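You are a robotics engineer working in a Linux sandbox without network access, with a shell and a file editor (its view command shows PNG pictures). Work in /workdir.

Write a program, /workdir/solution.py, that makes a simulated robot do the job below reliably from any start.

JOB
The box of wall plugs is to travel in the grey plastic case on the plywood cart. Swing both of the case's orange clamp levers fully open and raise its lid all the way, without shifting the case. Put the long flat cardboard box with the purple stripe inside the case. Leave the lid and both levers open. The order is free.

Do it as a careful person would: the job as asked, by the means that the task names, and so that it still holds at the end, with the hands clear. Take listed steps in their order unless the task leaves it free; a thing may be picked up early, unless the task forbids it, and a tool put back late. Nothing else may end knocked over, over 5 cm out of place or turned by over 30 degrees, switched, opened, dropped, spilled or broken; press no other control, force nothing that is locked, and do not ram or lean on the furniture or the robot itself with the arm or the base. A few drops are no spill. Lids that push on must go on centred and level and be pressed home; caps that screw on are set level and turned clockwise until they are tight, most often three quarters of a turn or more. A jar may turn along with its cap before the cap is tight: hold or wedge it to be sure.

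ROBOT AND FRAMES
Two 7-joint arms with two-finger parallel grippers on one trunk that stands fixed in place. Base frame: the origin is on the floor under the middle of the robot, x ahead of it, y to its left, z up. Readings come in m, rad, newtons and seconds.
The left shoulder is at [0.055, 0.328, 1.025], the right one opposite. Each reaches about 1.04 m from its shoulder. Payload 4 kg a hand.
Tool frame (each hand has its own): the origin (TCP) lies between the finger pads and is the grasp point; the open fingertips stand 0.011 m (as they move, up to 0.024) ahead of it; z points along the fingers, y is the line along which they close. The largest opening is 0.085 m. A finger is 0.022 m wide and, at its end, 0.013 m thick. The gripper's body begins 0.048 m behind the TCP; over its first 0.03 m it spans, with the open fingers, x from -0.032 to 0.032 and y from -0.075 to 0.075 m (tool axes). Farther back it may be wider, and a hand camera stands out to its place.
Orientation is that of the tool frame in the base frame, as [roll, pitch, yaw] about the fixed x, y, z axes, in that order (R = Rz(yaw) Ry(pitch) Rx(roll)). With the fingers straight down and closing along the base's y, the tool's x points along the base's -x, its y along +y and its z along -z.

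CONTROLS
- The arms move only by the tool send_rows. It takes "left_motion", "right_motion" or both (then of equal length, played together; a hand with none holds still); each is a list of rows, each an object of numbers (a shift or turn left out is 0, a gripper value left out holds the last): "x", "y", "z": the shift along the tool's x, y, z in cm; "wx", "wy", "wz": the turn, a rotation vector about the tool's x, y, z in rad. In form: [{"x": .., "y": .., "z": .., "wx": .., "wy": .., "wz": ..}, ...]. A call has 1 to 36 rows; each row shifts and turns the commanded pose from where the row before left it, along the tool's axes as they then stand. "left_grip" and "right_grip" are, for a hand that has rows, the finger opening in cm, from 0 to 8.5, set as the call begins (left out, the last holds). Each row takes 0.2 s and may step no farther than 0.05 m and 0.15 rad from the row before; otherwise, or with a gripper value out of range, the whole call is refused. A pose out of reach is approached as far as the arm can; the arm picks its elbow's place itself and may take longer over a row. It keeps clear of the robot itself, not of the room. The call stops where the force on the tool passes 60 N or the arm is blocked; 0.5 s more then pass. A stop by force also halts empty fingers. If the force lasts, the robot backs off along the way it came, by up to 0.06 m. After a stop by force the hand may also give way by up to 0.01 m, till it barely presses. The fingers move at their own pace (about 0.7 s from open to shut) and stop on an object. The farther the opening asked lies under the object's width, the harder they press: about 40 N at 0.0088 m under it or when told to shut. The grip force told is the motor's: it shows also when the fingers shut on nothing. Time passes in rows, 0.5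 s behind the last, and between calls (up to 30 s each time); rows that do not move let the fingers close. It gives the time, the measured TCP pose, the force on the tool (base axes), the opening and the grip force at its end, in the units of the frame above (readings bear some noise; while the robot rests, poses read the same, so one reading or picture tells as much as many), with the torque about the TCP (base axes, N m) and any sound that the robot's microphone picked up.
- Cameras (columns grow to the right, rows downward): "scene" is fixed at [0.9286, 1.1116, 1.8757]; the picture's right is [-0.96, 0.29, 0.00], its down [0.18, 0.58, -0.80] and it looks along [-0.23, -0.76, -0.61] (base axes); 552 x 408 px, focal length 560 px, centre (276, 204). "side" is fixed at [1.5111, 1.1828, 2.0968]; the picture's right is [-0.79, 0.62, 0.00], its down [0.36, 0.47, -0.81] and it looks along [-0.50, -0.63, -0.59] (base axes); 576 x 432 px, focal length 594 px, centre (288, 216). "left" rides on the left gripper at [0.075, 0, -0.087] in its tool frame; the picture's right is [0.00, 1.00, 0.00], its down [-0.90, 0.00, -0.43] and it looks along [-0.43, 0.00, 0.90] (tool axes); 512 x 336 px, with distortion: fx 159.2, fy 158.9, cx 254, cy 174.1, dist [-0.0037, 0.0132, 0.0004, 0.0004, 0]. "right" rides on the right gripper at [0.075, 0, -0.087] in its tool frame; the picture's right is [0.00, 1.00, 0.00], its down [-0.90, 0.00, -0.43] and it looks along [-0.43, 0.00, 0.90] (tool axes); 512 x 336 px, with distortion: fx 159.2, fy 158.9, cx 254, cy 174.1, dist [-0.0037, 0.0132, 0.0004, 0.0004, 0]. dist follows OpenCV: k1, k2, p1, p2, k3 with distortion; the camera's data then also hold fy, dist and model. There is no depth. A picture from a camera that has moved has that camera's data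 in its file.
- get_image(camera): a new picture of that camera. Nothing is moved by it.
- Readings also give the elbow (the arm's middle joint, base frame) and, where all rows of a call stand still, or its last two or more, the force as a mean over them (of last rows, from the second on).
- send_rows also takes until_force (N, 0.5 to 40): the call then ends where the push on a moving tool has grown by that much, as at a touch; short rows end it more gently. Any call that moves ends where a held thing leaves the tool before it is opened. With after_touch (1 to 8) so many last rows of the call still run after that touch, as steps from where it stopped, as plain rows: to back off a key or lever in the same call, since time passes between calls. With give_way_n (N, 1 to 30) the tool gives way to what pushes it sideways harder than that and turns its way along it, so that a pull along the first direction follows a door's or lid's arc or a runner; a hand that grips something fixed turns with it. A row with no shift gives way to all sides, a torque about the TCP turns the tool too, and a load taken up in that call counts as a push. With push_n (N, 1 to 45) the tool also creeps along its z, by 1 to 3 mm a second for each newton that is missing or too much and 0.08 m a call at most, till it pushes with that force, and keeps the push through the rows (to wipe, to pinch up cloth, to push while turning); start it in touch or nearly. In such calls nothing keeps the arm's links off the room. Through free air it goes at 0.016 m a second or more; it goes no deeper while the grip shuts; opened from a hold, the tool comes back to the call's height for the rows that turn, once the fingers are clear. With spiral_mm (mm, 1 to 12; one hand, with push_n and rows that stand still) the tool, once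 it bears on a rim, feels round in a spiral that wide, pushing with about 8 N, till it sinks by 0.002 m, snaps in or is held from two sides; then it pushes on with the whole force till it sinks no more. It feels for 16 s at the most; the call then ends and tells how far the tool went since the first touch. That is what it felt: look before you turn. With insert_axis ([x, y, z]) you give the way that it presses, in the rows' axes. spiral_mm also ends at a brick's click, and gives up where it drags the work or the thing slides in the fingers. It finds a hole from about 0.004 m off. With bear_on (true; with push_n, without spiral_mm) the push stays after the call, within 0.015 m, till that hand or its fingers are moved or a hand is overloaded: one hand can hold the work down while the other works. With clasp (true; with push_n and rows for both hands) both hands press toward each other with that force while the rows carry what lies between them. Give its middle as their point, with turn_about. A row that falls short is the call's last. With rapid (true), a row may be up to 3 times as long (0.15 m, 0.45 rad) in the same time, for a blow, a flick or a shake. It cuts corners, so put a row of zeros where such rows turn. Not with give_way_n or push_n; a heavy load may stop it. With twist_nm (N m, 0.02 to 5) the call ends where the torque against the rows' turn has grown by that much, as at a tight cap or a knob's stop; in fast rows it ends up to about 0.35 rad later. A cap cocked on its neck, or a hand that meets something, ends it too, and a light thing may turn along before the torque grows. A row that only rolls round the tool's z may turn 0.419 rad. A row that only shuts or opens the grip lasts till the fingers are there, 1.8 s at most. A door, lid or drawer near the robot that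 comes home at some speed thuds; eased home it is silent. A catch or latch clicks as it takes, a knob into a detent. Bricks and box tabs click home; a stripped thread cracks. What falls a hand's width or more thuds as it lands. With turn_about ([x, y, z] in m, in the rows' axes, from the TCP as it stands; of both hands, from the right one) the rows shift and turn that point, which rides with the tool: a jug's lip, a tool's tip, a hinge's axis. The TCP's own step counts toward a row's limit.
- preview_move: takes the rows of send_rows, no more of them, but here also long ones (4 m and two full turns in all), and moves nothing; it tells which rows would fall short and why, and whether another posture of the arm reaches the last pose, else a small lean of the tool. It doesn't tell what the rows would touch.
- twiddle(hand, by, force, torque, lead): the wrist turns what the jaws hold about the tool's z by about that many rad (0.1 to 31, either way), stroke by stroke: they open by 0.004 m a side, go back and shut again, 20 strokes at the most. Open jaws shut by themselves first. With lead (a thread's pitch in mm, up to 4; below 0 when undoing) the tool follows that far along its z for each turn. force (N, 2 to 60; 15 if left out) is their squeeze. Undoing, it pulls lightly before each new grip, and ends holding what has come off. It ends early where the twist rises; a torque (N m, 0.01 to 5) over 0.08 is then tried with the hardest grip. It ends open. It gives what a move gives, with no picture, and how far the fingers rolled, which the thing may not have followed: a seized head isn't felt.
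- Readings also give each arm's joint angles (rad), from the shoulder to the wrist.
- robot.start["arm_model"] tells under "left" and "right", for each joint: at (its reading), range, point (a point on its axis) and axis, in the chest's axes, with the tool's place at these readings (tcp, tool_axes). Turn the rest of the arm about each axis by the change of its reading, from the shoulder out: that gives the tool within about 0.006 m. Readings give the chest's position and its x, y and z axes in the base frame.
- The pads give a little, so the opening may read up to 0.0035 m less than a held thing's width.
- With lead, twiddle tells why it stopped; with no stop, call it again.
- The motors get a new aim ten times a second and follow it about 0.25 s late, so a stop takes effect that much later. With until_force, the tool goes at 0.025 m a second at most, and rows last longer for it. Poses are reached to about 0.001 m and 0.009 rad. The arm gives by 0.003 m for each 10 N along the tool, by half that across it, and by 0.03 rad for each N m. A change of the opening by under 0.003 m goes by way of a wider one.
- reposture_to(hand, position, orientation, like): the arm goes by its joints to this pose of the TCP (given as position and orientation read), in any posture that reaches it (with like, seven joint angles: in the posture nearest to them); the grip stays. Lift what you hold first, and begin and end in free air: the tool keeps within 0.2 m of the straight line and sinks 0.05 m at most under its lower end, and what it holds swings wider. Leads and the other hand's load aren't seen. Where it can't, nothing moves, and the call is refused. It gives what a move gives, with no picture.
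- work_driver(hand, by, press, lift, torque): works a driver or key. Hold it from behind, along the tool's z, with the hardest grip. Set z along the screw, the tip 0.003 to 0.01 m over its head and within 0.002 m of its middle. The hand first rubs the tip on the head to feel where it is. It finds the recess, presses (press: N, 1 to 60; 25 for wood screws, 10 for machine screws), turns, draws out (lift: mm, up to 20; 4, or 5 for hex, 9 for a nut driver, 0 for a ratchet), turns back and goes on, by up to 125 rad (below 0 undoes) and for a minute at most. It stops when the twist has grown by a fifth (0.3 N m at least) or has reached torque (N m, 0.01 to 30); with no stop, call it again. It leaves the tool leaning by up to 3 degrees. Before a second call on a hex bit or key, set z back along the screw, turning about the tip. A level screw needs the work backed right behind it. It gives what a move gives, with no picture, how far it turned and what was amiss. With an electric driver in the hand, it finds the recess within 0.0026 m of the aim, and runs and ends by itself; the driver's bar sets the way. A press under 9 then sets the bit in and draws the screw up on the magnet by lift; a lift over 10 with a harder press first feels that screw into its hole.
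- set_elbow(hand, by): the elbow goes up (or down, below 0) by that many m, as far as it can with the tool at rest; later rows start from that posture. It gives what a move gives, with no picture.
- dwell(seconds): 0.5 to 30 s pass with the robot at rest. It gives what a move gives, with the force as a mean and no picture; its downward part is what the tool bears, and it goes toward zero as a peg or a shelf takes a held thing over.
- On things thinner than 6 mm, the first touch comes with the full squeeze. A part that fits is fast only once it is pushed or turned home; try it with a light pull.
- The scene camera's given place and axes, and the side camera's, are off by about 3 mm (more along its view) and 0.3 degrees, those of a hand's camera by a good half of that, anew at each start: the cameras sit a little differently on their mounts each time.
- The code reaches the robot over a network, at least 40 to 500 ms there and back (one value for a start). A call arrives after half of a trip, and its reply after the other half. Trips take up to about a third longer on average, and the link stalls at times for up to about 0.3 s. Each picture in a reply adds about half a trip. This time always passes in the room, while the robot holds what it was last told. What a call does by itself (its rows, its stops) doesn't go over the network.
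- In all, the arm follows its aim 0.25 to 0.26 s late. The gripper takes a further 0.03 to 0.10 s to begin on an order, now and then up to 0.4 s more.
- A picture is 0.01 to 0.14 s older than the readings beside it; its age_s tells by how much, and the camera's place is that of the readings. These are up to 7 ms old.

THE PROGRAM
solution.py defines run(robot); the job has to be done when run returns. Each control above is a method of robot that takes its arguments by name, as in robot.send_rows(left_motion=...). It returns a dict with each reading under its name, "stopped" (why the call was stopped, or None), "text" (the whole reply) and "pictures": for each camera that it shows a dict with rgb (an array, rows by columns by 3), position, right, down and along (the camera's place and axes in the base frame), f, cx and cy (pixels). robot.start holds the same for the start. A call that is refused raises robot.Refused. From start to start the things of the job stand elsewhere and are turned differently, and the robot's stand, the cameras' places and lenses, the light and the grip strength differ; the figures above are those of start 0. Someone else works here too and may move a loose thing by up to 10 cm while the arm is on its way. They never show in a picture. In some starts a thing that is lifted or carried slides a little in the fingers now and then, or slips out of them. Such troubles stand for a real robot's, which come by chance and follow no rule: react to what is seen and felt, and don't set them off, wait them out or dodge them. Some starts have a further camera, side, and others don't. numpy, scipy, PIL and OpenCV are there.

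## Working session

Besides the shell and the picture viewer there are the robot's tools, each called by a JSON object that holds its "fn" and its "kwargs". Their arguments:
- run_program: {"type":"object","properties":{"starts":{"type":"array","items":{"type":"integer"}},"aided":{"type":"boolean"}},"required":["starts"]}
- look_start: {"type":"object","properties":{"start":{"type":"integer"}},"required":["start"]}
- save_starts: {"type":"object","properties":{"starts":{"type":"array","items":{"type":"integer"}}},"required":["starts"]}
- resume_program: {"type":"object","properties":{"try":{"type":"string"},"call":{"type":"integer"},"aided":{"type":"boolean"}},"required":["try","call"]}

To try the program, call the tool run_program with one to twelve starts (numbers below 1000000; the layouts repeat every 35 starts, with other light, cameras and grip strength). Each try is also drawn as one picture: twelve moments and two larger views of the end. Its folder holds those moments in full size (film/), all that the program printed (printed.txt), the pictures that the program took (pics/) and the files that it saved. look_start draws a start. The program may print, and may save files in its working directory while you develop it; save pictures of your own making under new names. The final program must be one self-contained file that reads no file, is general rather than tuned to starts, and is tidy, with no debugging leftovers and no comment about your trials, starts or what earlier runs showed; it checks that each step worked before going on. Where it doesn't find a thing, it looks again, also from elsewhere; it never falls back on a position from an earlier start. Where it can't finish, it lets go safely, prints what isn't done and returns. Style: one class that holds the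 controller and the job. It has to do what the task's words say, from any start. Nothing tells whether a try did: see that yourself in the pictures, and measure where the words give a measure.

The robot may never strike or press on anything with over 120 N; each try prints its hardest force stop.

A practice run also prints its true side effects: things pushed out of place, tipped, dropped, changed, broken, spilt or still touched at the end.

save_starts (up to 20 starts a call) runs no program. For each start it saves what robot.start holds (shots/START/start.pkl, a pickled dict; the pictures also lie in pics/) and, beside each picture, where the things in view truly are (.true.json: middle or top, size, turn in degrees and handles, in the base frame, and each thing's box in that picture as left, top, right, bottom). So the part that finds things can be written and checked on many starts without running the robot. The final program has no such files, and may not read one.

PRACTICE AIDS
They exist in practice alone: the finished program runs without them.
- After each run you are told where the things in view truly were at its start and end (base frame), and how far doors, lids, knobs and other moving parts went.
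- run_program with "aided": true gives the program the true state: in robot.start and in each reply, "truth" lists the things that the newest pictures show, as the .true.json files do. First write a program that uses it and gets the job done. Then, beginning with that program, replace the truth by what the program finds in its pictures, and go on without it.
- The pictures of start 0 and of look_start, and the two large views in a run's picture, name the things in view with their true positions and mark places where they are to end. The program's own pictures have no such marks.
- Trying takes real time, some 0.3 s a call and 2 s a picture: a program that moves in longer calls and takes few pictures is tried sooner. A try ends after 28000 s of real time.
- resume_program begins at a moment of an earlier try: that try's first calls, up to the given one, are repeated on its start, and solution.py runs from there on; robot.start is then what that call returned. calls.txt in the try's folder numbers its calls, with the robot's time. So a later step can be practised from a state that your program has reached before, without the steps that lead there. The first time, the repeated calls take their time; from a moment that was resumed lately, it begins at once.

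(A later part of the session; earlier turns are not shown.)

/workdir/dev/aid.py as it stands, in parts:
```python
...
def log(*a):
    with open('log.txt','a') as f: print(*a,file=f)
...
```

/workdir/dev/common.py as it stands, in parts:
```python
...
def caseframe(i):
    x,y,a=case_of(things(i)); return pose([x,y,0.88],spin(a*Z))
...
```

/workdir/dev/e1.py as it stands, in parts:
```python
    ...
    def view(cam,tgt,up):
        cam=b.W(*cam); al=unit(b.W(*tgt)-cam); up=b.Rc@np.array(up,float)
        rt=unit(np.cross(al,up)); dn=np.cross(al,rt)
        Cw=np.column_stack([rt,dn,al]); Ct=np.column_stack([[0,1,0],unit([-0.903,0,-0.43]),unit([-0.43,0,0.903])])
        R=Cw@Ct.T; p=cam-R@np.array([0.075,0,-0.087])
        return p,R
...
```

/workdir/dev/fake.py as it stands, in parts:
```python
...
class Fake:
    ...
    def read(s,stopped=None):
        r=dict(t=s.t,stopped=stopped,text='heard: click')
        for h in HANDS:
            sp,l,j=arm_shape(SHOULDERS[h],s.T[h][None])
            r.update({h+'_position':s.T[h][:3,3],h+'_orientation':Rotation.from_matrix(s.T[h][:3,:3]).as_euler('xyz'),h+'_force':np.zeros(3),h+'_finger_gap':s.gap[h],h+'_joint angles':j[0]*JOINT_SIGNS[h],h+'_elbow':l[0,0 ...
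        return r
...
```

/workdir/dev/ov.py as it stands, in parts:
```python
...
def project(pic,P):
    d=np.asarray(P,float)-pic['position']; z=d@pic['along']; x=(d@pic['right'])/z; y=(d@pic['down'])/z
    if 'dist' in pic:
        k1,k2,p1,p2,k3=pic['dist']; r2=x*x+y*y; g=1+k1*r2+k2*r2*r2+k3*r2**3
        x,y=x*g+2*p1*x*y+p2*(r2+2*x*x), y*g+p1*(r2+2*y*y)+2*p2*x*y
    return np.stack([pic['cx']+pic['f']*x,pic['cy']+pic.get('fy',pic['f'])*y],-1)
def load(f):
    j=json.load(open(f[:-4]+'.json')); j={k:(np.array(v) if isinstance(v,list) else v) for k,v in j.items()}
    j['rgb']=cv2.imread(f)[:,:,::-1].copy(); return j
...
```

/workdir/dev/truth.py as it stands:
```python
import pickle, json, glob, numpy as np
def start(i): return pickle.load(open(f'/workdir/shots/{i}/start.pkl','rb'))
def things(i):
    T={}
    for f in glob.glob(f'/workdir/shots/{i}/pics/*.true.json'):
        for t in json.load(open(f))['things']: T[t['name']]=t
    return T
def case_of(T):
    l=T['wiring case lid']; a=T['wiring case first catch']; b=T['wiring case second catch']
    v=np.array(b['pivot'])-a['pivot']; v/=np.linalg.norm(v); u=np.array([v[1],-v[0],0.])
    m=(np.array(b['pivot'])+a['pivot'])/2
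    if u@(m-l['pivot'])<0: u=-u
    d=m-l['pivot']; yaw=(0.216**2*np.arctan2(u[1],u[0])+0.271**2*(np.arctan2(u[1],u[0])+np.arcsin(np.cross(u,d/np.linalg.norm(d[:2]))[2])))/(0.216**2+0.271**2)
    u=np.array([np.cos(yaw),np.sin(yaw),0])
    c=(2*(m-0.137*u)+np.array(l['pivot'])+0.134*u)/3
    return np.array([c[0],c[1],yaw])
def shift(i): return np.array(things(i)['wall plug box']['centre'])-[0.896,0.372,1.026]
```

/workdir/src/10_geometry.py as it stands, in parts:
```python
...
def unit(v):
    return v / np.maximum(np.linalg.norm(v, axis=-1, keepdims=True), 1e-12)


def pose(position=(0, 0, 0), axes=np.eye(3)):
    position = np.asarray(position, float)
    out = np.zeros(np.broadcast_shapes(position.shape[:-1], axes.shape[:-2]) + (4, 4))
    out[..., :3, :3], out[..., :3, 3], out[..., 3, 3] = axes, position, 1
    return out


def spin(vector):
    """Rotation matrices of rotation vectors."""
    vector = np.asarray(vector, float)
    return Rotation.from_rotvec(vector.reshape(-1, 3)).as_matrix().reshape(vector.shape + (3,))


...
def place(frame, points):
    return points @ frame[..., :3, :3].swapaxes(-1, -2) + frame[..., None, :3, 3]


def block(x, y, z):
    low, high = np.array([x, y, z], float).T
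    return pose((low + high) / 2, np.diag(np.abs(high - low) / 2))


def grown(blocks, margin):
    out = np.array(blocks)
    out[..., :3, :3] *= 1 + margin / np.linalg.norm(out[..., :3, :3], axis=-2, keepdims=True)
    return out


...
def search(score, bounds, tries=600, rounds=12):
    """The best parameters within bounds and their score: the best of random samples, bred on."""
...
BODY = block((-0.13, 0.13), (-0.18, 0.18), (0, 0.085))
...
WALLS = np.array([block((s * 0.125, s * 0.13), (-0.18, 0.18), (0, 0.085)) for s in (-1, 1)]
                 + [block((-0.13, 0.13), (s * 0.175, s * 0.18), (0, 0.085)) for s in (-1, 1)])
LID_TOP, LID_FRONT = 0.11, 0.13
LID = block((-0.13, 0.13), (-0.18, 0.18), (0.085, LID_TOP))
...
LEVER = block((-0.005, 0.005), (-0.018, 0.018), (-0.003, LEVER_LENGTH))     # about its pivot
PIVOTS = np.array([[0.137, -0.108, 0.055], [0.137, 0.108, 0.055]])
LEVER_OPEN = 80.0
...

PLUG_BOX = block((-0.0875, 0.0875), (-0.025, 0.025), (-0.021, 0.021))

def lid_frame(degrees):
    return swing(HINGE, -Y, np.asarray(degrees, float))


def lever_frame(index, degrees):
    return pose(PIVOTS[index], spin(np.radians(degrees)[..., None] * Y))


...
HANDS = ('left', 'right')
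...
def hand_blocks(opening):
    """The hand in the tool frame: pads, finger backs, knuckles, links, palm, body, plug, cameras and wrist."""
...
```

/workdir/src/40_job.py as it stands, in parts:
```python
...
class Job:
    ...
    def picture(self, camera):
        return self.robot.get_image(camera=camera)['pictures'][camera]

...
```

View /workdir/view/a.png

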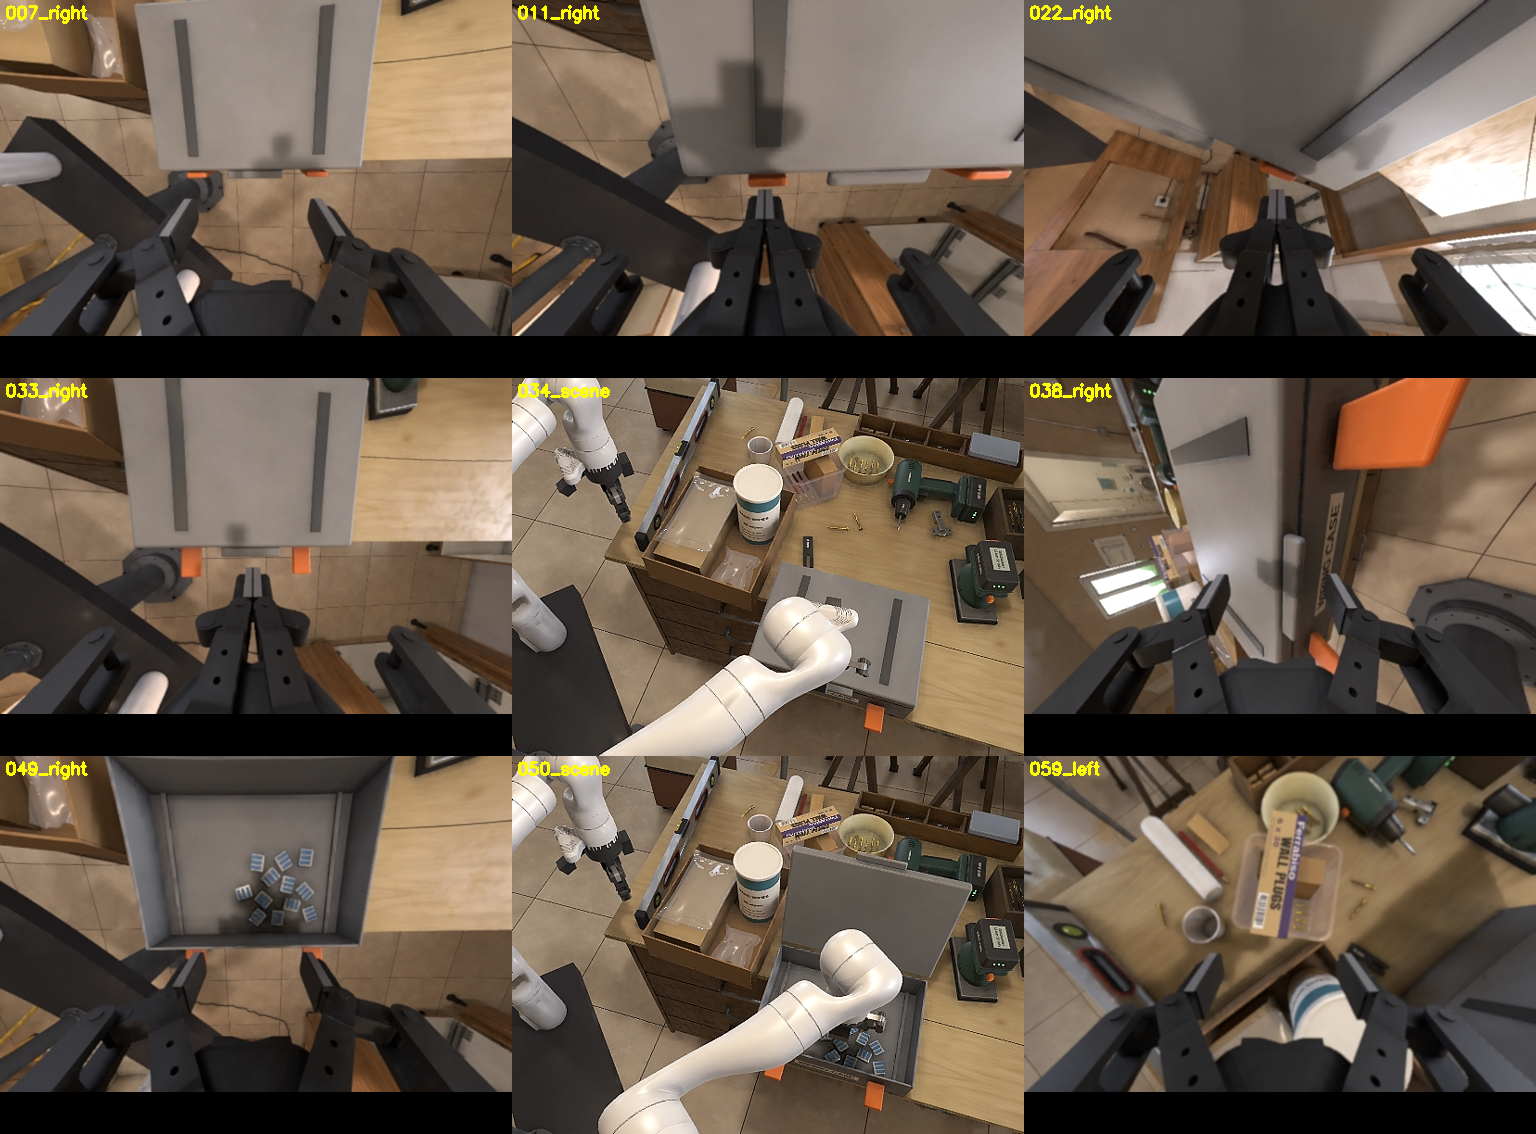

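```bash
cd /workdir && cat > dev/v1.py <<'E'
for f in('src/10_geometry.py','dev/common.py','dev/ov.py'): exec(open('/workdir/'+f).read())
def rect(pic,O,a,b,w,h,px=0.0005):
    s,t=np.meshgrid(np.arange(-w/2,w/2,px),np.arange(-h/2,h/2,px)); P=O+s[...,None]*a+t[...,None]*b
    q=project(pic,P).astype(np.float32); return cv2.remap(pic['rgb'][:,:,::-1].copy(),q[...,0],q[...,1],cv2.INTER_CUBIC)
def boxpose(b): return pose(b['centre'],spin(np.radians(b['yaw']-180)*Z))
rows=[]
for f in('016_start3/p10_left','016_start32/p10_left','016_start32/p11_left'):
    d=pickle.load(open(f'runs/{f}.pkl','rb')); B=boxpose(d['truth']['wall plug box'])
    rows.append(rect(d['pic'],B[:3,3]+0.021*Z,-B[:3,0],B[:3,1],0.22,0.08))
r2=[]
for i,c in((0,'scene'),(32,'scene'),(3,'scene')):
    pic=start(i)['pictures'][c]; B=boxpose(things(i)['wall plug box']); s=np.sign((pic['position']-B[:3,3])@B[:3,1])
    r2.append(rect(pic,B[:3,3]+s*0.025*B[:3,1],-s*B[:3,0],-Z,0.22,0.08))
r3=[]
for f in('016_start3/p09_left','016_start32/p09_left','016_start32/p10_left'):
    d=pickle.load(open(f'runs/{f}.pkl','rb')); B=boxpose(d['truth']['wall plug box'])
    r3.append(rect(d['pic'],B[:3,3]+0.021*Z,-B[:3,0],B[:3,1],0.22,0.08))
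top=np.hstack([np.vstack(r) for r in(rows,r2,r3)])
r4=[]
for f,z in(('016_start3/p07_right',0.018),('016_start32/p07_right',0.018),('016_start32/p01_right',0.11)):
    d=pickle.load(open(f'runs/{f}.pkl','rb')); C=d['case']
    r4.append(rect(d['pic'],C[:3,3]+z*Z,C[:3,1],C[:3,0],0.44,0.36,0.001))
cv2.imwrite('view/a.png',np.vstack([top,np.hstack(r4)]))
E
python3 dev/v1.py
```

```text
(no output)
```

View /workdir/view/a.png

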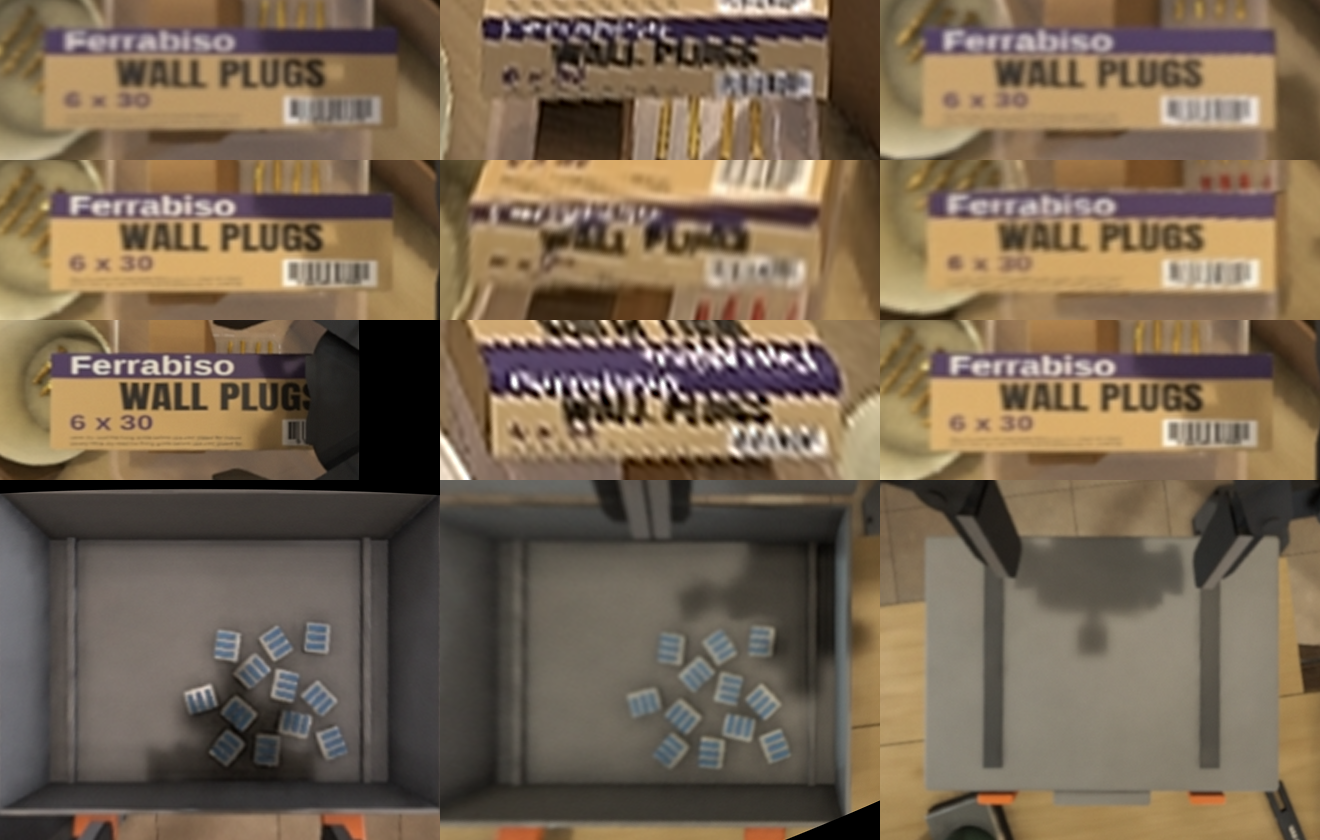

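```bash
cd /workdir && cat > dev/v2.py <<'E'
for f in('src/10_geometry.py','dev/common.py','dev/ov.py'): exec(open('/workdir/'+f).read())
from scipy.optimize import least_squares
def lid_edges(s):
    hx,hy,z,sx,s0,s1,sz=s; E=[]
    for a in(-1,1):
        E+=[[(a*hx,-hy+.015,z),(a*hx,hy-.015,z)],[(-hx+.015,a*hy,z),(hx-.015,a*hy,z)],[(-sx,a*s0,sz),(sx,a*s0,sz)],[(-sx,a*s1,sz),(sx,a*s1,sz)]]
        for b in(-1,1): E.append([(a*sx,b*(s0+.003),sz),(a*sx,b*(s1-.003),sz)])
    E=np.array(E); P=[];D=[]
    for k,(a,b) in enumerate(E):
        n=3 if k%6>3 else 30
        for t in np.linspace(0.03,0.97,n): P.append(a+(b-a)*t); D.append(unit(b-a))
    return np.array(P),np.array(D)
data=[]
for r,fs in(('016_start3',(1,2,3,4)),('016_start32',(1,2,3,4)),('016_start22',(1,2,3))):
    for k in fs:
        d=pickle.load(open(f'runs/{r}/p{k:02d}_right.pkl','rb')); d['run']=r; data.append(d)
runs=sorted({d['run'] for d in data})
def proj(d,m,P):
    pic=dict(d['pic']); R=np.array([pic['right'],pic['down'],pic['along']]).T; R2=R@spin(m[3:6]); pic['position']=pic['position']+R@m[:3]
    pic['right'],pic['down'],pic['along']=R2.T; W=place(d['case']@pose([m[6],m[7],0],spin(m[8]*Z)),P); return project(pic,W),(W-pic['position'])@pic['along']
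x=np.r_[0.128,0.177,0.11,0.104,0.098,0.118,0.11,np.zeros(9*len(runs))]
for it,rad in enumerate((7,5,3,2)):
    obs=[]
    for d in data:
        m=x[7+9*runs.index(d['run']):][:9]; P,D=lid_edges(x[:7]); q,z=proj(d,m,P); q2,_=proj(d,m,P+D*1e-3); n=unit(q2-q)[:,::-1]*[1,-1]
        im=cv2.GaussianBlur(d['pic']['rgb'].astype(np.float32),(0,0),0.7); t=np.arange(-rad-1,rad+1.01,0.125); S=(q[:,None]+t[:,None]*n[:,None]).astype(np.float32)
        c=cv2.remap(im,S[...,0],S[...,1],cv2.INTER_CUBIC); g=np.linalg.norm(c[:,16:]-c[:,:-16],axis=-1); k=g.argmax(1); off=t[8:-8][k]
        ok=(z>0.02)&(q[:,0]>8)&(q[:,0]<504)&(q[:,1]>8)&((q[:,1]<182)|((q[:,1]<230)&(abs(q[:,0]-254)>110)))&(g.max(1)>10)&(abs(off)<rad-.2)
        obs.append((ok,q+off[:,None]*n,n))
    def res(x):
        r=[]
        for d,(ok,o,n) in zip(data,obs):
            m=x[7+9*runs.index(d['run']):][:9]; r.append(((proj(d,m,lid_edges(x[:7])[0])[0]-o)*n).sum(-1)[ok])
        return np.concatenate(r+[(x[7:].reshape(-1,9)/[.0017,.0017,.0017,.003,.003,.003,.0004,.0004,.002]).ravel()])
    s=least_squares(res,x,loss='cauchy',f_scale=0.5,x_scale=0.001); x=s.x
    print(np.round(x[:7]*1000,1),np.median(abs(s.fun)),len(s.fun))
print(np.round(x[7:].reshape(-1,9)*1000,1))
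E
python3 dev/v2.py
```

```text
Traceback (most recent call last):
  File "/workdir/dev/v2.py", line 16, in <module>
    d=pickle.load(open(f'runs/{r}/p{k:02d}_right.pkl','rb')); d['run']=r; data.append(d)
                  ~~~~^^^^^^^^^^^^^^^^^^^^^^^^^^^^^^^^^^^^^
FileNotFoundError: [Errno 2] No such file or directory: 'runs/016_start22/p01_right.pkl'
```

```bash
cd /workdir && ls runs/016_start22/*.pkl; sed -i "s/d=pickle.load(open(f'runs\/{r}\/p{k:02d}_right.pkl','rb'))/d=pickle.load(open(glob.glob(f'runs\/{r}\/p{k:02d}_*.pkl')[0],'rb'))/; s/('016_start22',(1,2,3))/('016_start22',(2,3))/" dev/v2.py; python3 dev/v2.py
```

```text
runs/016_start22/p01_left.pkl
runs/016_start22/p02_right.pkl
runs/016_start22/p03_right.pkl
[128.  178.7 107.2 103.3  97.7 117.8 111.1] 0.18681040102383395 977
[127.9 178.7 107.3 103.6  97.7 117.9 111.1] 0.1891134869422736 988
[127.8 178.5 107.3 103.3  97.7 117.8 111.1] 0.15889480375714032 983
[127.8 178.4 107.4 103.3  97.6 117.7 111.1] 0.16696137036592 971
[[ 0.4  1.2  0.2 -0.2  0.3 -0.2 -0.   0.   0. ]
 [ 1.3 -1.  -1.5 -6.2  1.7  0.4 -0.1  0.  -0.1]
 [ 0.5  0.2  0.  -0.2  3.2  0.6  3.7 -0.  -2.5]]
```

```bash
cd /workdir && cat > src/30_vision.py <<'E'


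# ---------------------------------------------------------------- seeing

def view_of(picture, frame, hiding):
    """A picture with its camera's pose in a frame, and the blocks that may hide things from it."""
    axes = np.array([picture['right'], picture['down'], picture['along']]).T
    shades = np.log(np.asarray(picture['rgb'], np.float32) + 12)
    return dict(picture, eye=np.linalg.inv(frame) @ pose(picture['position'], axes), shades=shades, hiding=hiding)


def project(view, points):
    """The columns and rows at which points appear, and whether they lie within the picture."""
    seen = (points - view['eye'][:3, 3]) @ view['eye'][:3, :3]
    x, y = np.moveaxis(seen[..., :2] / np.maximum(seen[..., 2:], 1e-3), -1, 0)
    k1, k2, p1, p2, k3 = view.get('dist', np.zeros(5))
    r = np.minimum(x * x + y * y, 4)
    bulge = 1 + r * (k1 + r * (k2 + r * k3)) + 2 * p1 * y + 2 * p2 * x
    spots = np.stack([view['cx'] + view['f'] * (x * bulge + p2 * r),
                      view['cy'] + view.get('fy', view['f']) * (y * bulge + p1 * r)], -1)
    size = np.array(view['shades'].shape[1::-1])
    return spots, (r < 4) & (np.abs(spots - size / 2) < size / 2 - 3).all(-1)


def sample(image, spots):
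    maps = np.clip(spots, -1e4, 1e4).astype(np.float32).reshape(len(spots), -1, 2)
    values = cv2.remap(image, maps, None, cv2.INTER_LINEAR, borderMode=cv2.BORDER_REPLICATE)
    return values.reshape(spots.shape[:-1] + image.shape[2:])


def first_hit(eye, points, blocks):
    """At what share of the way from the eye to each point it first meets one of the blocks (inf: never)."""
    shares = np.full(points.shape[:-1], np.inf)
    for inverse in np.linalg.inv(blocks):
        start, way = place(inverse, eye[None, :3, 3])[0], (points - eye[:3, 3]) @ inverse[:3, :3].T
        way = np.where(np.abs(way) < 1e-9, 1e-9, way)
        enter, leave = (-start / way - 1 / np.abs(way)).max(-1), (-start / way + 1 / np.abs(way)).min(-1)
        shares = np.where((enter < leave) & (enter > 0), np.minimum(enter, shares), shares)
    return shares


def in_sight(view, points, blocks=np.zeros((0, 4, 4))):
    return project(view, points)[1] & (first_hit(view['eye'], points, np.concatenate([view['hiding'], blocks])) > 1)


def grid(xs, ys, z):
    return np.stack(np.broadcast_arrays(np.asarray(xs)[:, None], np.asarray(ys), z), -1)


def outline(xs, ys, z, piece=0.04):
    """The edges of a level rectangle, cut into pieces of five points each."""
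    corners = grid(xs, ys, z)[[0, 0, 1, 1, 0], [0, 1, 1, 0, 0]]
    return np.concatenate([np.linspace(a, b, 5 * int(np.ceil(np.linalg.norm(b - a) / piece)) + 2)[1:-1].reshape(-1, 5, 3)
                           for a, b in zip(corners, corners[1:])])


def contrast(view, edges, width):
    """How clearly the colour changes across pieces of edge, from 0 to 1, within so many pixels."""
    spots, _ = project(view, edges)
    across = width * unit(spots[..., -1:, :] - spots[..., :1, :])[..., ::-1] * [1, -1]
    image = cv2.GaussianBlur(view['shades'], (0, 0), 0.7 * width)
    step = np.linalg.norm((sample(image, spots + across) - sample(image, spots - across)).mean(-2), axis=-1)
    return step / (step + 0.3)


def shifted(choice):
    """Poses from shifts along x, y, z and turns in degrees about z, y and x, as far as these are given."""
    full = np.zeros(choice.shape[:-1] + (6,))
    full[..., :choice.shape[-1]] = choice
    return pose(full[..., :3], spin(np.radians(full[..., :2:-1])))


RIBS = [(-0.1178, -0.0977), (0.0977, 0.1178)]
RIB_END, RIB_TOP = 0.1035, 0.111
LID_EDGES = np.concatenate([outline((-0.1278, 0.1278), (-0.1785, 0.1785), 0.1074)]
                           + [outline((-RIB_END, RIB_END), rib, RIB_TOP) for rib in RIBS])


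def spot_case(view):
    """Searches the bench for a plain lid with two dark ribs. Gives the likeness and the pose, front or back."""
    cell = 0.005
    points = grid(np.arange(0.25, 1.3, cell), np.arange(-0.8, 0.8, cell), LID_TOP)
    seen = in_sight(view, points).astype(np.float32)
    shades = sample(view['shades'], project(view, points)[0])
    grey = shades.mean(-1)
    grey, tint = grey - ndimage.median_filter(grey, 11), shades[..., 0] - shades[..., 2]
    layers = seen[..., None] * np.stack([seen, -grey, tint, grey ** 2 + tint ** 2], -1)
    cells, best = grid(*[np.arange(-44, 45) * cell] * 2, 0), (0, pose())
    for yaw in np.radians(np.arange(0, 180, 2)):
        x, y, _ = np.moveaxis(np.abs(cells @ spin(yaw * Z)), -1, 0)
        lid = (x < 0.12) & (y < 0.17)
        ribs = (x < RIB_END) & (y > RIBS[1][0]) & (y < RIBS[1][1])
        (count, dark, tinted, power), (on_ribs, ribs_dark, _, _) = (
            np.moveaxis(cv2.filter2D(layers, -1, mask.astype(np.float32), borderType=cv2.BORDER_CONSTANT), -1, 0)
            for mask in (lid, ribs))
        count = np.maximum(count, 1)
        spread = (power - (dark ** 2 + tinted ** 2) / count + 0.001 * lid.sum()) * ribs.sum()
        likeness = (ribs_dark - dark * on_ribs / count) / np.sqrt(np.maximum(spread, 1))
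        if likeness.max() > best[0]:
            best = likeness.max(), pose(points.reshape(-1, 3)[likeness.argmax()] * [1, 1, 0], spin(yaw * Z))
    return best


def fit_edges(view, edges, reach):
    """Moves edges within a reach till they lie on the picture's. Gives their mean contrast and the motion."""
    motion = pose()
    for share, width in ((1, 2.0), (0.2, 1.0)):
        moved = place(motion, edges)
        moved = moved[in_sight(view, moved).all(-1)]
        if len(moved) < 12:
            return 0, motion
        choice, value = search(lambda choice: contrast(view, place(shifted(choice)[:, None], moved), width).mean(-1),
                               np.outer([reach, reach, 0.7 * reach, 200 * reach], [-share, share]))
        motion = shifted(choice) @ motion
    return value, motion
E
cat > dev/v3.py <<'E'
import os; os.environ['OMP_NUM_THREADS']='1'
for f in('src/10_geometry.py','src/30_vision.py','dev/common.py'): exec(open('/workdir/'+f).read())
BEN=pose(0.88*Z)
def hands(rd):
    L=[]
    for h in HANDS:
        T=np.linalg.inv(BEN)@pose(rd[h+'_position'],Rotation.from_euler('xyz',rd[h+'_orientation']).as_matrix())
        L.append(grown(T@np.concatenate([hand_blocks(max(rd[h+'_finger_gap'],0)),hand_blocks(0.085)[4:8]]),0.004))
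    return np.concatenate(L)
def err(M,C):
    E=np.linalg.inv(C)@BEN@M; a=(np.degrees(np.arctan2(E[1,0],E[0,0]))+90)%180-90
    return '[%5.1f %5.1f %5.1f %5.1f]'%(*(1000*E[:3,3]),a)
def test(pic,rd,C):
    H=hands(rd); v,M=spot_case(view_of(pic,BEN,H)); q,D=fit_edges(view_of(pic,BEN@M,np.linalg.inv(M)@H),LID_EDGES,0.015)
    return '%.2f %s %.2f %s'%(v,err(M,C),q,err(M@D,C))
def one(i):
    s=start(i); t=time.time()
    return '%2d '%i+' | '.join(test(s['pictures'][c],s,caseframe(i)) for c in('scene','side') if c in s['pictures'])+' %.1fs'%(time.time()-t)
if __name__=='__main__':
    for f in sorted(glob.glob('runs/016*/p0[1-4]*.pkl')):
        d=pickle.load(open(f,'rb')); print(f,test(d['pic'],d['readings'],d['case']))
    from multiprocessing import Pool
    cv2.setNumThreads(0)
    for r in Pool(2).imap(one,range(35)): print(r)
E
timeout 560 python3 dev/v3.py
```

```text
runs/016_start22/p01_left.pkl 0.70 [  0.1  -3.3   0.0   1.0] 0.59 [  0.1  -1.9  -1.3   0.2]
runs/016_start22/p02_right.pkl 0.24 [230.4 -390.0   0.0  -1.0] 0.42 [240.9 -390.1  -1.1  -1.7]
runs/016_start22/p03_right.pkl 0.20 [-284.2 756.8   0.0 -65.0] 0.35 [-291.3 770.0  -2.1 -64.6]
runs/016_start3/p01_right.pkl 0.84 [ -3.8  -2.8   0.0  -1.0] 0.58 [ -1.4  -1.6  -0.0   0.2]
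runs/016_start3/p02_right.pkl 0.21 [  3.3  -2.8   0.0  -1.0] 0.50 [ -0.3  -1.7  -0.3   0.3]
runs/016_start3/p03_right.pkl 0.18 [551.3  36.1   0.0 -15.0] 0.32 [534.5  42.9 -12.6 -12.5]
runs/016_start3/p04_right.pkl 0.83 [  3.3  -2.8   0.0   1.0] 0.57 [ -1.5  -1.6  -0.8   0.2]
runs/016_start32/p01_right.pkl 0.74 [  4.6   0.2   0.0   0.1] 0.49 [  3.3   1.4   0.7  -0.2]
runs/016_start32/p02_right.pkl 0.27 [177.0  75.1   0.0  24.1] 0.26 [178.1  73.8  -5.7  26.2]
runs/016_start32/p03_right.pkl 0.19 [390.7 -269.0   0.0 -55.9] 0.34 [398.7 -275.6   4.7 -52.3]
runs/016_start32/p04_right.pkl 0.78 [  4.6   0.2   0.0   0.1] 0.48 [  3.2   1.4  -0.3  -0.1]
 0 0.82 [-13.1   8.5   0.0   0.0] 0.68 [ -5.9  -1.6   8.1   0.2] | 0.78 [  1.1   8.3   0.0   0.0] 0.70 [  1.7  -3.7   7.6   0.2] 10.6s
 1 0.86 [  0.6   0.9   0.0   0.8] 0.65 [  3.8   1.7   1.8  -0.0] | 0.86 [ -3.5  -2.0   0.0   0.8] 0.66 [ -3.2   3.1   5.5   0.2] 12.3s
 2 0.78 [-10.2  -6.0   0.0  -0.7] 0.61 [ -6.9  -6.0   5.9  -0.3] | 0.83 [  1.1   3.9   0.0  -0.7] 0.65 [  2.2   5.0  -0.9   0.1] 14.1s
 3 0.83 [  3.3   4.2   0.0  -1.0] 0.64 [  4.5   2.8   3.1  -0.2] | 0.86 [  6.8   0.7   0.0  -1.0] 0.59 [  2.3  12.8   8.5  -0.1] 12.9s
 4 0.87 [ -6.0   0.3   0.0  -0.0] 0.64 [ -4.7   1.5   2.9   0.3] | 0.86 [  4.8  -2.7   0.0  -0.0] 0.65 [  0.2   2.0   5.7   0.0] 14.2s
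 5 0.86 [ -6.2  -4.8   0.0  -0.6] 0.67 [ -3.2  -2.6   3.2   0.4] | 0.85 [  0.6   2.6   0.0  -0.6] 0.62 [ -0.6  -0.4   5.3  -0.0] 12.6s
 6 0.86 [  1.0  -1.4   0.0   0.5] 0.65 [  0.7  -0.9  -1.1  -0.3] | 0.84 [ -2.2   2.5   0.0   0.5] 0.68 [ -0.9  -2.7   5.6  -0.3] 11.3s
 7 0.83 [  1.2   1.1   0.0  -0.3] 0.58 [ -2.0   8.5  10.4   0.1] | 0.82 [  2.3  -5.8   0.0  -0.3] 0.63 [  0.6  -3.0  -2.9   0.1] 11.2s
 8 0.80 [ -4.5 -10.1   0.0  -0.5] 0.65 [ -0.6  -3.7   9.2  -0.1] | 0.80 [  3.0  -3.4   0.0  -0.5] 0.71 [ -0.7   3.2   4.3   0.4] 11.7s
 9 0.85 [  8.8  -3.5   0.0   0.4] 0.68 [  4.4  -5.8  -4.2  -0.0] | 0.81 [ -1.9  -0.2   0.0   0.4] 0.68 [ -1.1  -2.1   4.5  -0.1] 11.0s
10 0.81 [ -2.3  -2.6   0.0  -0.8] 0.67 [ -4.0  -6.5   1.5   0.2] | 0.84 [ -5.9   1.0   0.0  -0.8] 0.62 [ -4.1  -4.1   4.5   0.3] 8.6s
11 0.80 [ -6.4  10.2   0.0  -0.1] 0.68 [  3.5  -7.1  11.5  -0.1] | 0.78 [  3.7  -1.0   0.0  -0.1] 0.65 [  3.4   6.3   3.9   0.1] 8.3s
12 0.83 [  4.5   1.3   0.0   0.9] 0.65 [  0.4  -0.3  -1.3  -0.0] | 0.77 [ -2.6   1.3   0.0  -1.1] 0.68 [ -0.7   6.1   4.8   0.1] 9.0s
13 0.85 [ -2.6   0.0   0.0   1.0] 0.60 [ -0.2   2.0   6.2   0.2] | 0.86 [  1.3  -3.1   0.0   1.0] 0.59 [ -2.4  -2.9  -0.3   0.2] 10.2s
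14 0.84 [  8.4  -5.9   0.0  -0.5] 0.67 [  3.3  -4.8  -0.9  -0.0] | 0.85 [  4.6  -2.6   0.0  -0.5] 0.63 [ -2.6   1.9   4.0  -0.2] 12.3s
15 0.86 [ -6.8  -0.1   0.0   0.9] 0.63 [ -3.2  -1.9   5.8   0.0] | 0.87 [ -6.8  -0.1   0.0   0.9] 0.60 [ -5.8   3.2   7.7   0.0] 10.5s
16 0.85 [  1.2 -10.4   0.0  -0.5] 0.65 [ -2.3 -10.7  -1.2   0.3] | 0.86 [ -1.7   0.4   0.0  -0.5] 0.61 [ -3.6   0.7   1.4   0.4] 12.4s
17 0.87 [  1.2  -0.3   0.0  -1.1] 0.61 [  1.6   0.3   3.2  -0.0] | 0.83 [ -2.5   3.1   0.0  -1.1] 0.61 [  1.9   1.1   1.3  -0.1] 11.0s
18 0.79 [ -1.7   4.9   0.0   0.5] 0.62 [ -0.2   8.9   6.5  -0.3] | 0.82 [  1.4  -5.8   0.0   0.5] 0.63 [ -1.1  -1.4   3.4  -0.3] 10.0s
19 0.83 [ -2.6   2.7   0.0   0.9] 0.60 [ -0.5   4.9  -2.5   0.0] | 0.84 [  0.9  -7.9   0.0   0.9] 0.63 [ -1.2  -0.2   9.2   0.1] 9.9s
20 0.82 [ -4.2   2.3   0.0  -0.6] 0.68 [ -0.4  -1.0   2.8   0.2] | 0.84 [ -0.9  -1.5   0.0  -0.6] 0.67 [ -0.8  -3.0   1.6   0.3] 8.9s
21 0.82 [-11.1  -0.3   0.0  -0.5] 0.62 [ -6.9   8.2  10.2  -0.4] | 0.87 [ -4.0  -0.2   0.0  -0.5] 0.63 [ -2.3  -0.7   5.6  -0.2] 8.1s
22 0.87 [  0.1  -3.3   0.0   1.0] 0.65 [  2.2  -4.4   1.2   0.4] | 0.81 [ -3.3   0.4   0.0   1.0] 0.63 [  1.5   5.0   6.1  -0.0] 11.4s
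23 0.87 [ -0.3  -0.3   0.0  -0.1] 0.63 [  3.3   0.9   9.0  -0.2] | 0.82 [ -0.3  -0.3   0.0  -0.1] 0.53 [ -4.3   0.6   4.7  -0.1] 10.8s
24 0.84 [ -2.9   8.8   0.0  -0.3] 0.64 [  2.5   1.4   7.5   0.3] | 0.81 [  0.7  -1.8   0.0  -0.3] 0.68 [  0.9  -3.6   2.0  -0.1] 11.9s
25 0.78 [  1.4  -0.4   0.0   0.3] 0.64 [ -1.5   2.6   0.9  -0.2] | 0.85 [-16.3  -3.7   0.0   0.3] 0.67 [ -4.0  -1.4   9.8  -0.1] 12.1s
26 0.87 [ -1.5   1.5   0.0  -0.3] 0.65 [  1.6  -0.5   4.0   0.2] | 0.86 [ -1.5   1.5   0.0  -0.3] 0.62 [  0.4   0.4  -1.7  -0.1] 11.9s
27 0.86 [  0.6  -3.8   0.0   0.5] 0.60 [  5.4  -5.7  10.1  -0.2] | 0.85 [ -3.1  -0.5   0.0   0.5] 0.70 [  2.3   1.5   3.0  -0.0] 13.2s
28 0.88 [  1.9  -1.0   0.0   0.7] 0.54 [ -0.9   0.8  -3.4   0.5] | 0.82 [  5.2   2.7   0.0   0.7] 0.66 [  5.2  10.1   7.3   0.1] 12.4s
29 0.81 [  2.6  -0.9   0.0  -0.8] 0.54 [  3.0  -0.3   7.8   0.2] | 0.83 [ -1.0   2.7   0.0  -0.8] 0.59 [ -2.6   4.2   4.3   0.2] 12.6s
30 0.85 [  2.9  -5.1   0.0  -0.6] 0.69 [ -2.1  -5.2  -1.3   0.1] | 0.86 [ -4.2  -4.9   0.0  -0.6] 0.70 [ -0.9  -6.5   1.1   0.3] 11.6s
31 0.87 [  8.3  -3.0   0.0   0.3] 0.65 [  6.0  -2.1  -1.9  -0.3] | 0.80 [ -2.2  -6.7   0.0   0.3] 0.56 [ -4.9  -5.5  -0.5  -0.3] 13.3s
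32 0.84 [  5.5  -6.8   0.0   0.1] 0.65 [  6.7  -2.9   1.2   0.1] | 0.89 [  4.6   0.2   0.0   0.1] 0.59 [  2.6  -0.5   0.4  -0.1] 10.9s
33 0.85 [ -3.3   1.2   0.0  -0.3] 0.65 [ -1.8  -2.4   3.7   0.3] | 0.84 [ -0.2   5.1   0.0  -0.3] 0.61 [ -4.3  -1.0   8.3   0.1] 12.4s
34 0.83 [ -5.7   2.2   0.0   0.5] 0.66 [ -4.1  -1.2   3.8  -0.0] | 0.76 [ -4.9   9.2   0.0   0.5] 0.69 [ -4.1  -2.6   9.3   0.1] 9.0s
```

```bash
cd /workdir && cat > dev/v4.py <<'E'
for f in('src/10_geometry.py','src/30_vision.py','dev/common.py'): exec(open('/workdir/'+f).read())
def boxpose(b): return pose(b['centre'],spin(np.radians(b['yaw']-180)*Z))
d=pickle.load(open('runs/016_start32/p10_left.pkl','rb')); B=boxpose(d['truth']['wall plug box'])
v=view_of(d['pic'],B,None)
P=grid(np.arange(0.1,-0.1,-0.0005),np.arange(-0.03,0.03,0.0005),0.021).swapaxes(0,1)
im=sample(d['pic']['rgb'],project(v,P)[0]); f=im.astype(float)
cv2.imwrite('view/a.png',cv2.resize(im[:,:,::-1],None,fx=3,fy=3,interpolation=cv2.INTER_CUBIC))
L=np.log(f+12)
def m(x0,x1,y0,y1): return np.round(np.exp(L[y0:y1,x0:x1].mean((0,1)))-12)
print('tan',m(35,90,45,70),'purple',m(200,360,17,33),'name',m(50,182,16,36),'text',m(100,300,44,72),'size',m(50,130,76,90),'bar',m(265,355,80,104))
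E
python3 dev/v4.py
```

```text
tan [218. 175. 112.] purple [70. 54. 71.] name [154. 136. 139.] text [124. 101.  68.] size [180. 142. 102.] bar [152. 140. 122.]
```

View /workdir/view/a.png

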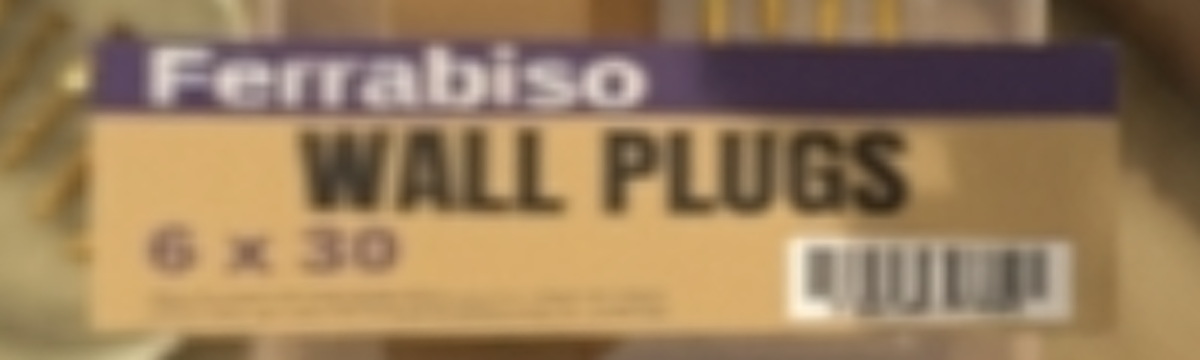

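```bash
cd /workdir && cat > src/35_boxvision.py <<'E'


# What is printed on each long face of the box: mean colour, and extent in hundredths from the left and the top.
PRINT = [((218, 175, 112), 0, 100, 0, 100), ((88, 65, 95), 0, 100, 0, 25), ((160, 140, 145), 5, 54, 3, 23),
         ((125, 102, 68), 20, 80, 31, 59), ((180, 142, 102), 5, 30, 64, 80), ((185, 170, 150), 68, 96, 68, 95)]
TONES = np.array([[0.2, 0.2, 0.2], [0, -1.2, 1.2], [0.8, -0.8, 0]], np.float32).T      # brightness and two hues


def box_faces(view, box, shape, blur):
    """For each long face of the box in sight: its points in the box's frame, their print either way up, its weight."""
    image = np.zeros((100, 100, 3), np.float32)
    for colour, left, right, top, bottom in PRINT:
        image[left:right, top:bottom] = np.log(np.array(colour) + 12)
    faces = []
    for roll in range(4):
        face = shape @ pose(axes=spin(roll * np.pi / 2 * X))
        points = place(face, grid(np.linspace(0.95, -0.95, 33), np.linspace(-0.9, 0.9, 16), 1.01).reshape(-1, 3))
        seen = in_sight(view, place(box, points))
        facing = unit(view['eye'][:3, 3] - box[:3, 3]) @ unit((box @ face)[:3, 2])
        if facing > 0.25 and seen.sum() > 80:
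            soft = ndimage.gaussian_filter(image, (blur / 0.00175, blur / 0.00046 / facing, 0))[2::3, 5:96:6] @ TONES
            prints = np.stack([soft, soft[::-1, ::-1]]).reshape(2, -1, 3)[:, seen]
            faces.append((points[seen], prints - prints.mean(1, keepdims=True), facing * seen.mean()))
    return faces


def fit_box(view, box, shape, reach, tries=600):
    """Moves the box till its print matches the picture. Gives the likeness and the pose.

    The reach is that of shifts along the box's x, y, z and along the line of sight, and of turns about its z, y, x.
    """
    value = 0
    for share, blur in ((1, 0.004), (0.25, 0.002)):
        sight = (box[:3, 3] - view['eye'][:3, 3]) @ box[:3, :3]
        pixel = np.linalg.norm(sight) / view['f']
        image = cv2.GaussianBlur(view['shades'], (0, 0), max(blur / pixel, 0.5)) @ TONES
        faces = box_faces(view, box, shape, np.hypot(blur, 0.7 * pixel))
        if not faces:
            return 0, box

        def lay_out(choice):
            return box @ pose(choice[..., 3:4] * unit(sight)) @ shifted(np.delete(choice, 3, -1))

        def score(choice):
            total = 0
            for points, prints, weight in faces:
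                found = sample(image, project(view, place(lay_out(choice), points))[0])[:, None]
                found = found - found.mean(-2, keepdims=True)
                total += weight * (2 * (found * prints).sum((-1, -2)) / (found ** 2 + prints ** 2).sum((-1, -2))).max(-1)
            return total / sum(face[2] for face in faces)

        choice, value = search(score, np.outer(reach, [-share, share]), tries, 16)
        box = lay_out(choice)
    return value, box


def spot_box(view):
    """Searches round purple patches for the box, lying flat or on its side. Gives the likeness, pose and shape."""
    level, eye = 0.13, view['eye'][:3, 3]
    points = grid(np.arange(0.2, 1.35, 0.004), np.arange(-0.8, 0.9, 0.004), level)
    red, green, blue = np.moveaxis(sample(view['shades'], project(view, points)[0]), -1, 0)
    purple = (blue - green > 0.12) & (red - green > 0.04) & (blue - red > -0.12) & in_sight(view, points)
    labels = ndimage.label(ndimage.binary_dilation(purple, iterations=3))[0] * purple
    sizes, best = np.bincount(labels.ravel())[1:], (0, pose(), PLUG_BOX)
    for label in np.argsort(-sizes)[:3]:
        if sizes[label] < 15 or best[0] > 0.75:
            break
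        patch = points[labels == label + 1]
        along = np.linalg.eigh(np.cov(patch[:, :2].T))[1][:, 1]
        guess = pose(patch.mean(0), spin(np.arctan2(along[1], along[0]) * Z))
        depth = 0.12 / abs(unit(patch.mean(0) - eye)[2])
        for shape in (PLUG_BOX, ON_ITS_SIDE):
            value, box = fit_box(view, guess, shape, [0.06, 0.045, 0, depth, 14], 2000)
            value, box = fit_box(view, box, shape, [0.01, 0.005, 0, 0.25 * depth, 4], 200)
            if value > best[0] + 0.02:
                best = value, box, shape
    return best


def lever_angle(views, index, lid):
    """The angle at which a lever best covers the orange in the pictures; None if they don't show it."""
    angles = np.arange(0, LEVER_OPEN + 1, 2)
    shared, either = np.zeros((2, len(angles)))
    for view in views:
        span = np.arange(-0.05, 0.05, 0.0015)
        points = PIVOTS[index] + 0.025 * (X + Z) + grid(span, span, 0) @ view['eye'][:3, :3].T
        spots, inside = project(view, points)
        red, green, blue = np.moveaxis(sample(view['shades'], spots), -1, 0)
        nearest = first_hit(view['eye'], points, np.concatenate([view['hiding'], [lid_frame(lid) @ LID, BODY]]))
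        masks = np.array([first_hit(view['eye'], points, lever[None]) < nearest
                          for lever in lever_frame(index, angles) @ LEVER]) & inside
        orange = (red - green > 0.45) & (red - blue > 0.9) & masks.any(0)
        shared, either = shared + (masks & orange).sum((1, 2)), either + (masks | orange).sum((1, 2))
    match = shared / (either + 30)
    return angles[match.argmax()] if match.max() > 0.3 else None


def case_contents(views):
    """Blocks round the blue connectors on the case's floor."""
    cell = 0.002
    points = grid(np.arange(-0.12, 0.12, cell), np.arange(-0.17, 0.17, cell), 0.018)
    blue = np.zeros(points.shape[:2], bool)
    for view in views:
        shades, seen = sample(view['shades'], project(view, points)[0]), in_sight(view, points, WALLS)
        if seen.any():
            tint = shades[..., 2] - shades[..., 0]
            blue |= seen & (tint > np.median(tint[seen]) + 0.3)
    labels, _ = ndimage.label(ndimage.binary_closing(blue, iterations=2))
    patches = [points[part].reshape(-1, 3)[[0, -1]].T for part in ndimage.find_objects(labels)]
    return np.array([grown(block(x, y, (-0.1, 0.1)), 0.004) for x, y, _ in patches if np.ptp(x) * np.ptp(y) > 5e-5]
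                    + [block((1, 2), (1, 2), (1, 2))])
E
sed -i 's/^PLUG_BOX = block((-0.0875, 0.0875), (-0.025, 0.025), (-0.021, 0.021))/&\nON_ITS_SIDE = block((-0.0875, 0.0875), (-0.021, 0.021), (-0.025, 0.025))/' src/10_geometry.py
cat > dev/v5.py <<'E'
exec(open('/workdir/dev/v3.py').read().split("def err")[0]); exec(open('/workdir/src/35_boxvision.py').read())
def boxpose(b): return pose(b['centre'],spin(np.radians(b['yaw']-180)*Z))
def berr(M,C):
    E=np.linalg.inv(C)@BEN@M; a=(np.degrees(np.arctan2(E[1,0],E[0,0]))+90)%180-90
    return '[%5.1f %5.1f %5.1f %5.1f]'%(*(1000*E[:3,3]),a)
def test(pic,rd,B):
    t=time.time(); v,M,sh=spot_box(view_of(pic,BEN,hands(rd))); return '%.2f %s %s %.1fs'%(v,berr(M,B),'flat' if sh is PLUG_BOX else 'SIDE',time.time()-t)
def one(i):
    s=start(i)
    return '%2d '%i+' | '.join(test(s['pictures'][c],s,boxpose(things(i)['wall plug box'])) for c in('scene','side') if c in s['pictures'])
if __name__=='__main__':
    for f in sorted(glob.glob('runs/016*/p*.pkl')):
        d=pickle.load(open(f,'rb')); k=int(f.split('/p')[1][:2]); H=np.linalg.inv(np.linalg.inv(BEN)@d['case'])@hands(d['readings'])
        if k in(9,10,11,12): print(f,test(d['pic'],d['readings'],boxpose(d['truth']['wall plug box'])))
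        if k in(1,4,5,7,8): print(f,d['levers'],[lever_angle([view_of(d['pic'],d['case'],H)],j,d['lid']) for j in(0,1)])
        if k in(7,8):
            c=case_contents([view_of(d['pic'],d['case'],H)]); print(len(c),np.round(1000*np.c_[c[:-1,:2,3],c[:-1,0,0],c[:-1,1,1]]).astype(int).tolist()); np.save('dev/contents.npy',c) if k==7 else 0
    from multiprocessing import Pool
    cv2.setNumThreads(0)
    for r in Pool(2).imap(one,range(35)): print(r)
E
timeout 560 python3 dev/v5.py
```

```text
runs/016_start22/p01_left.pkl [0.0, 0.0] [np.float64(0.0), np.float64(0.0)]
runs/016_start3/p01_right.pkl [0.0, 0.0] [np.float64(0.0), np.float64(0.0)]
runs/016_start3/p04_right.pkl [80.0, 80.0] [np.float64(80.0), np.float64(80.0)]
runs/016_start3/p05_scene.pkl [80.0, 80.0] [None, np.float64(80.0)]
runs/016_start3/p07_right.pkl [80.0, 80.0] [None, None]
13 [[-23, 96, 15, 12], [-18, 57, 16, 15], [-16, 4, 14, 12], [12, 34, 14, 14], [26, 67, 14, 13], [39, 98, 15, 16], [45, -23, 9, 11], [55, 18, 15, 14], [62, 76, 12, 14], [83, 114, 15, 14], [86, 4, 14, 14], [90, 47, 12, 9]]
runs/016_start3/p08_scene.pkl [80.0, 80.0] [np.float64(80.0), np.float64(80.0)]
8 [[32, 72, 14, 14], [43, 104, 17, 16], [63, 22, 11, 16], [67, 81, 13, 15], [86, 118, 16, 14], [91, 8, 15, 14], [93, 51, 13, 11]]
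runs/016_start3/p09_left.pkl 0.96 [  0.7  -0.7  -0.3  -0.1] flat 9.7s
runs/016_start3/p10_left.pkl 0.93 [ -0.6  -0.6   0.0  -0.2] flat 8.7s
runs/016_start3/p11_left.pkl 0.71 [104.3 -90.9 -201.7   1.0] SIDE 13.0s
runs/016_start3/p12_left.pkl 0.78 [138.7 -111.1 -294.9  -0.9] flat 7.1s
runs/016_start32/p01_right.pkl [0.0, 0.0] [np.float64(4.0), np.float64(4.0)]
runs/016_start32/p04_right.pkl [80.0, 80.0] [np.float64(76.0), np.float64(74.0)]
runs/016_start32/p05_scene.pkl [80.0, 80.0] [np.float64(76.0), np.float64(74.0)]
runs/016_start32/p07_right.pkl [80.0, 80.0] [np.float64(80.0), np.float64(74.0)]
12 [[-15, 60, 15, 12], [-12, 8, 14, 10], [16, 36, 14, 14], [30, 71, 14, 11], [45, 101, 15, 15], [44, -16, 10, 14], [59, 21, 15, 15], [66, 79, 12, 15], [86, 117, 16, 13], [90, 7, 16, 15], [94, 48, 14, 12]]
runs/016_start32/p08_scene.pkl [80.0, 80.0] [np.float64(76.0), np.float64(74.0)]
7 [[-14, 53, 10, 11], [46, 90, 12, 14], [50, -29, 8, 9], [60, 12, 12, 12], [67, 70, 11, 12], [80, 106, 8, 10]]
runs/016_start32/p09_left.pkl 0.97 [  1.4   1.8  -3.8  -0.0] flat 8.7s
runs/016_start32/p10_left.pkl 0.93 [  0.2   1.5  -4.9  -0.4] flat 9.2s
runs/016_start32/p11_left.pkl 0.69 [ 39.6  -2.4 -49.9   0.3] flat 9.0s
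runs/016_start32/p12_left.pkl 0.78 [231.7 -93.3 -277.6   0.8] flat 10.3s
```

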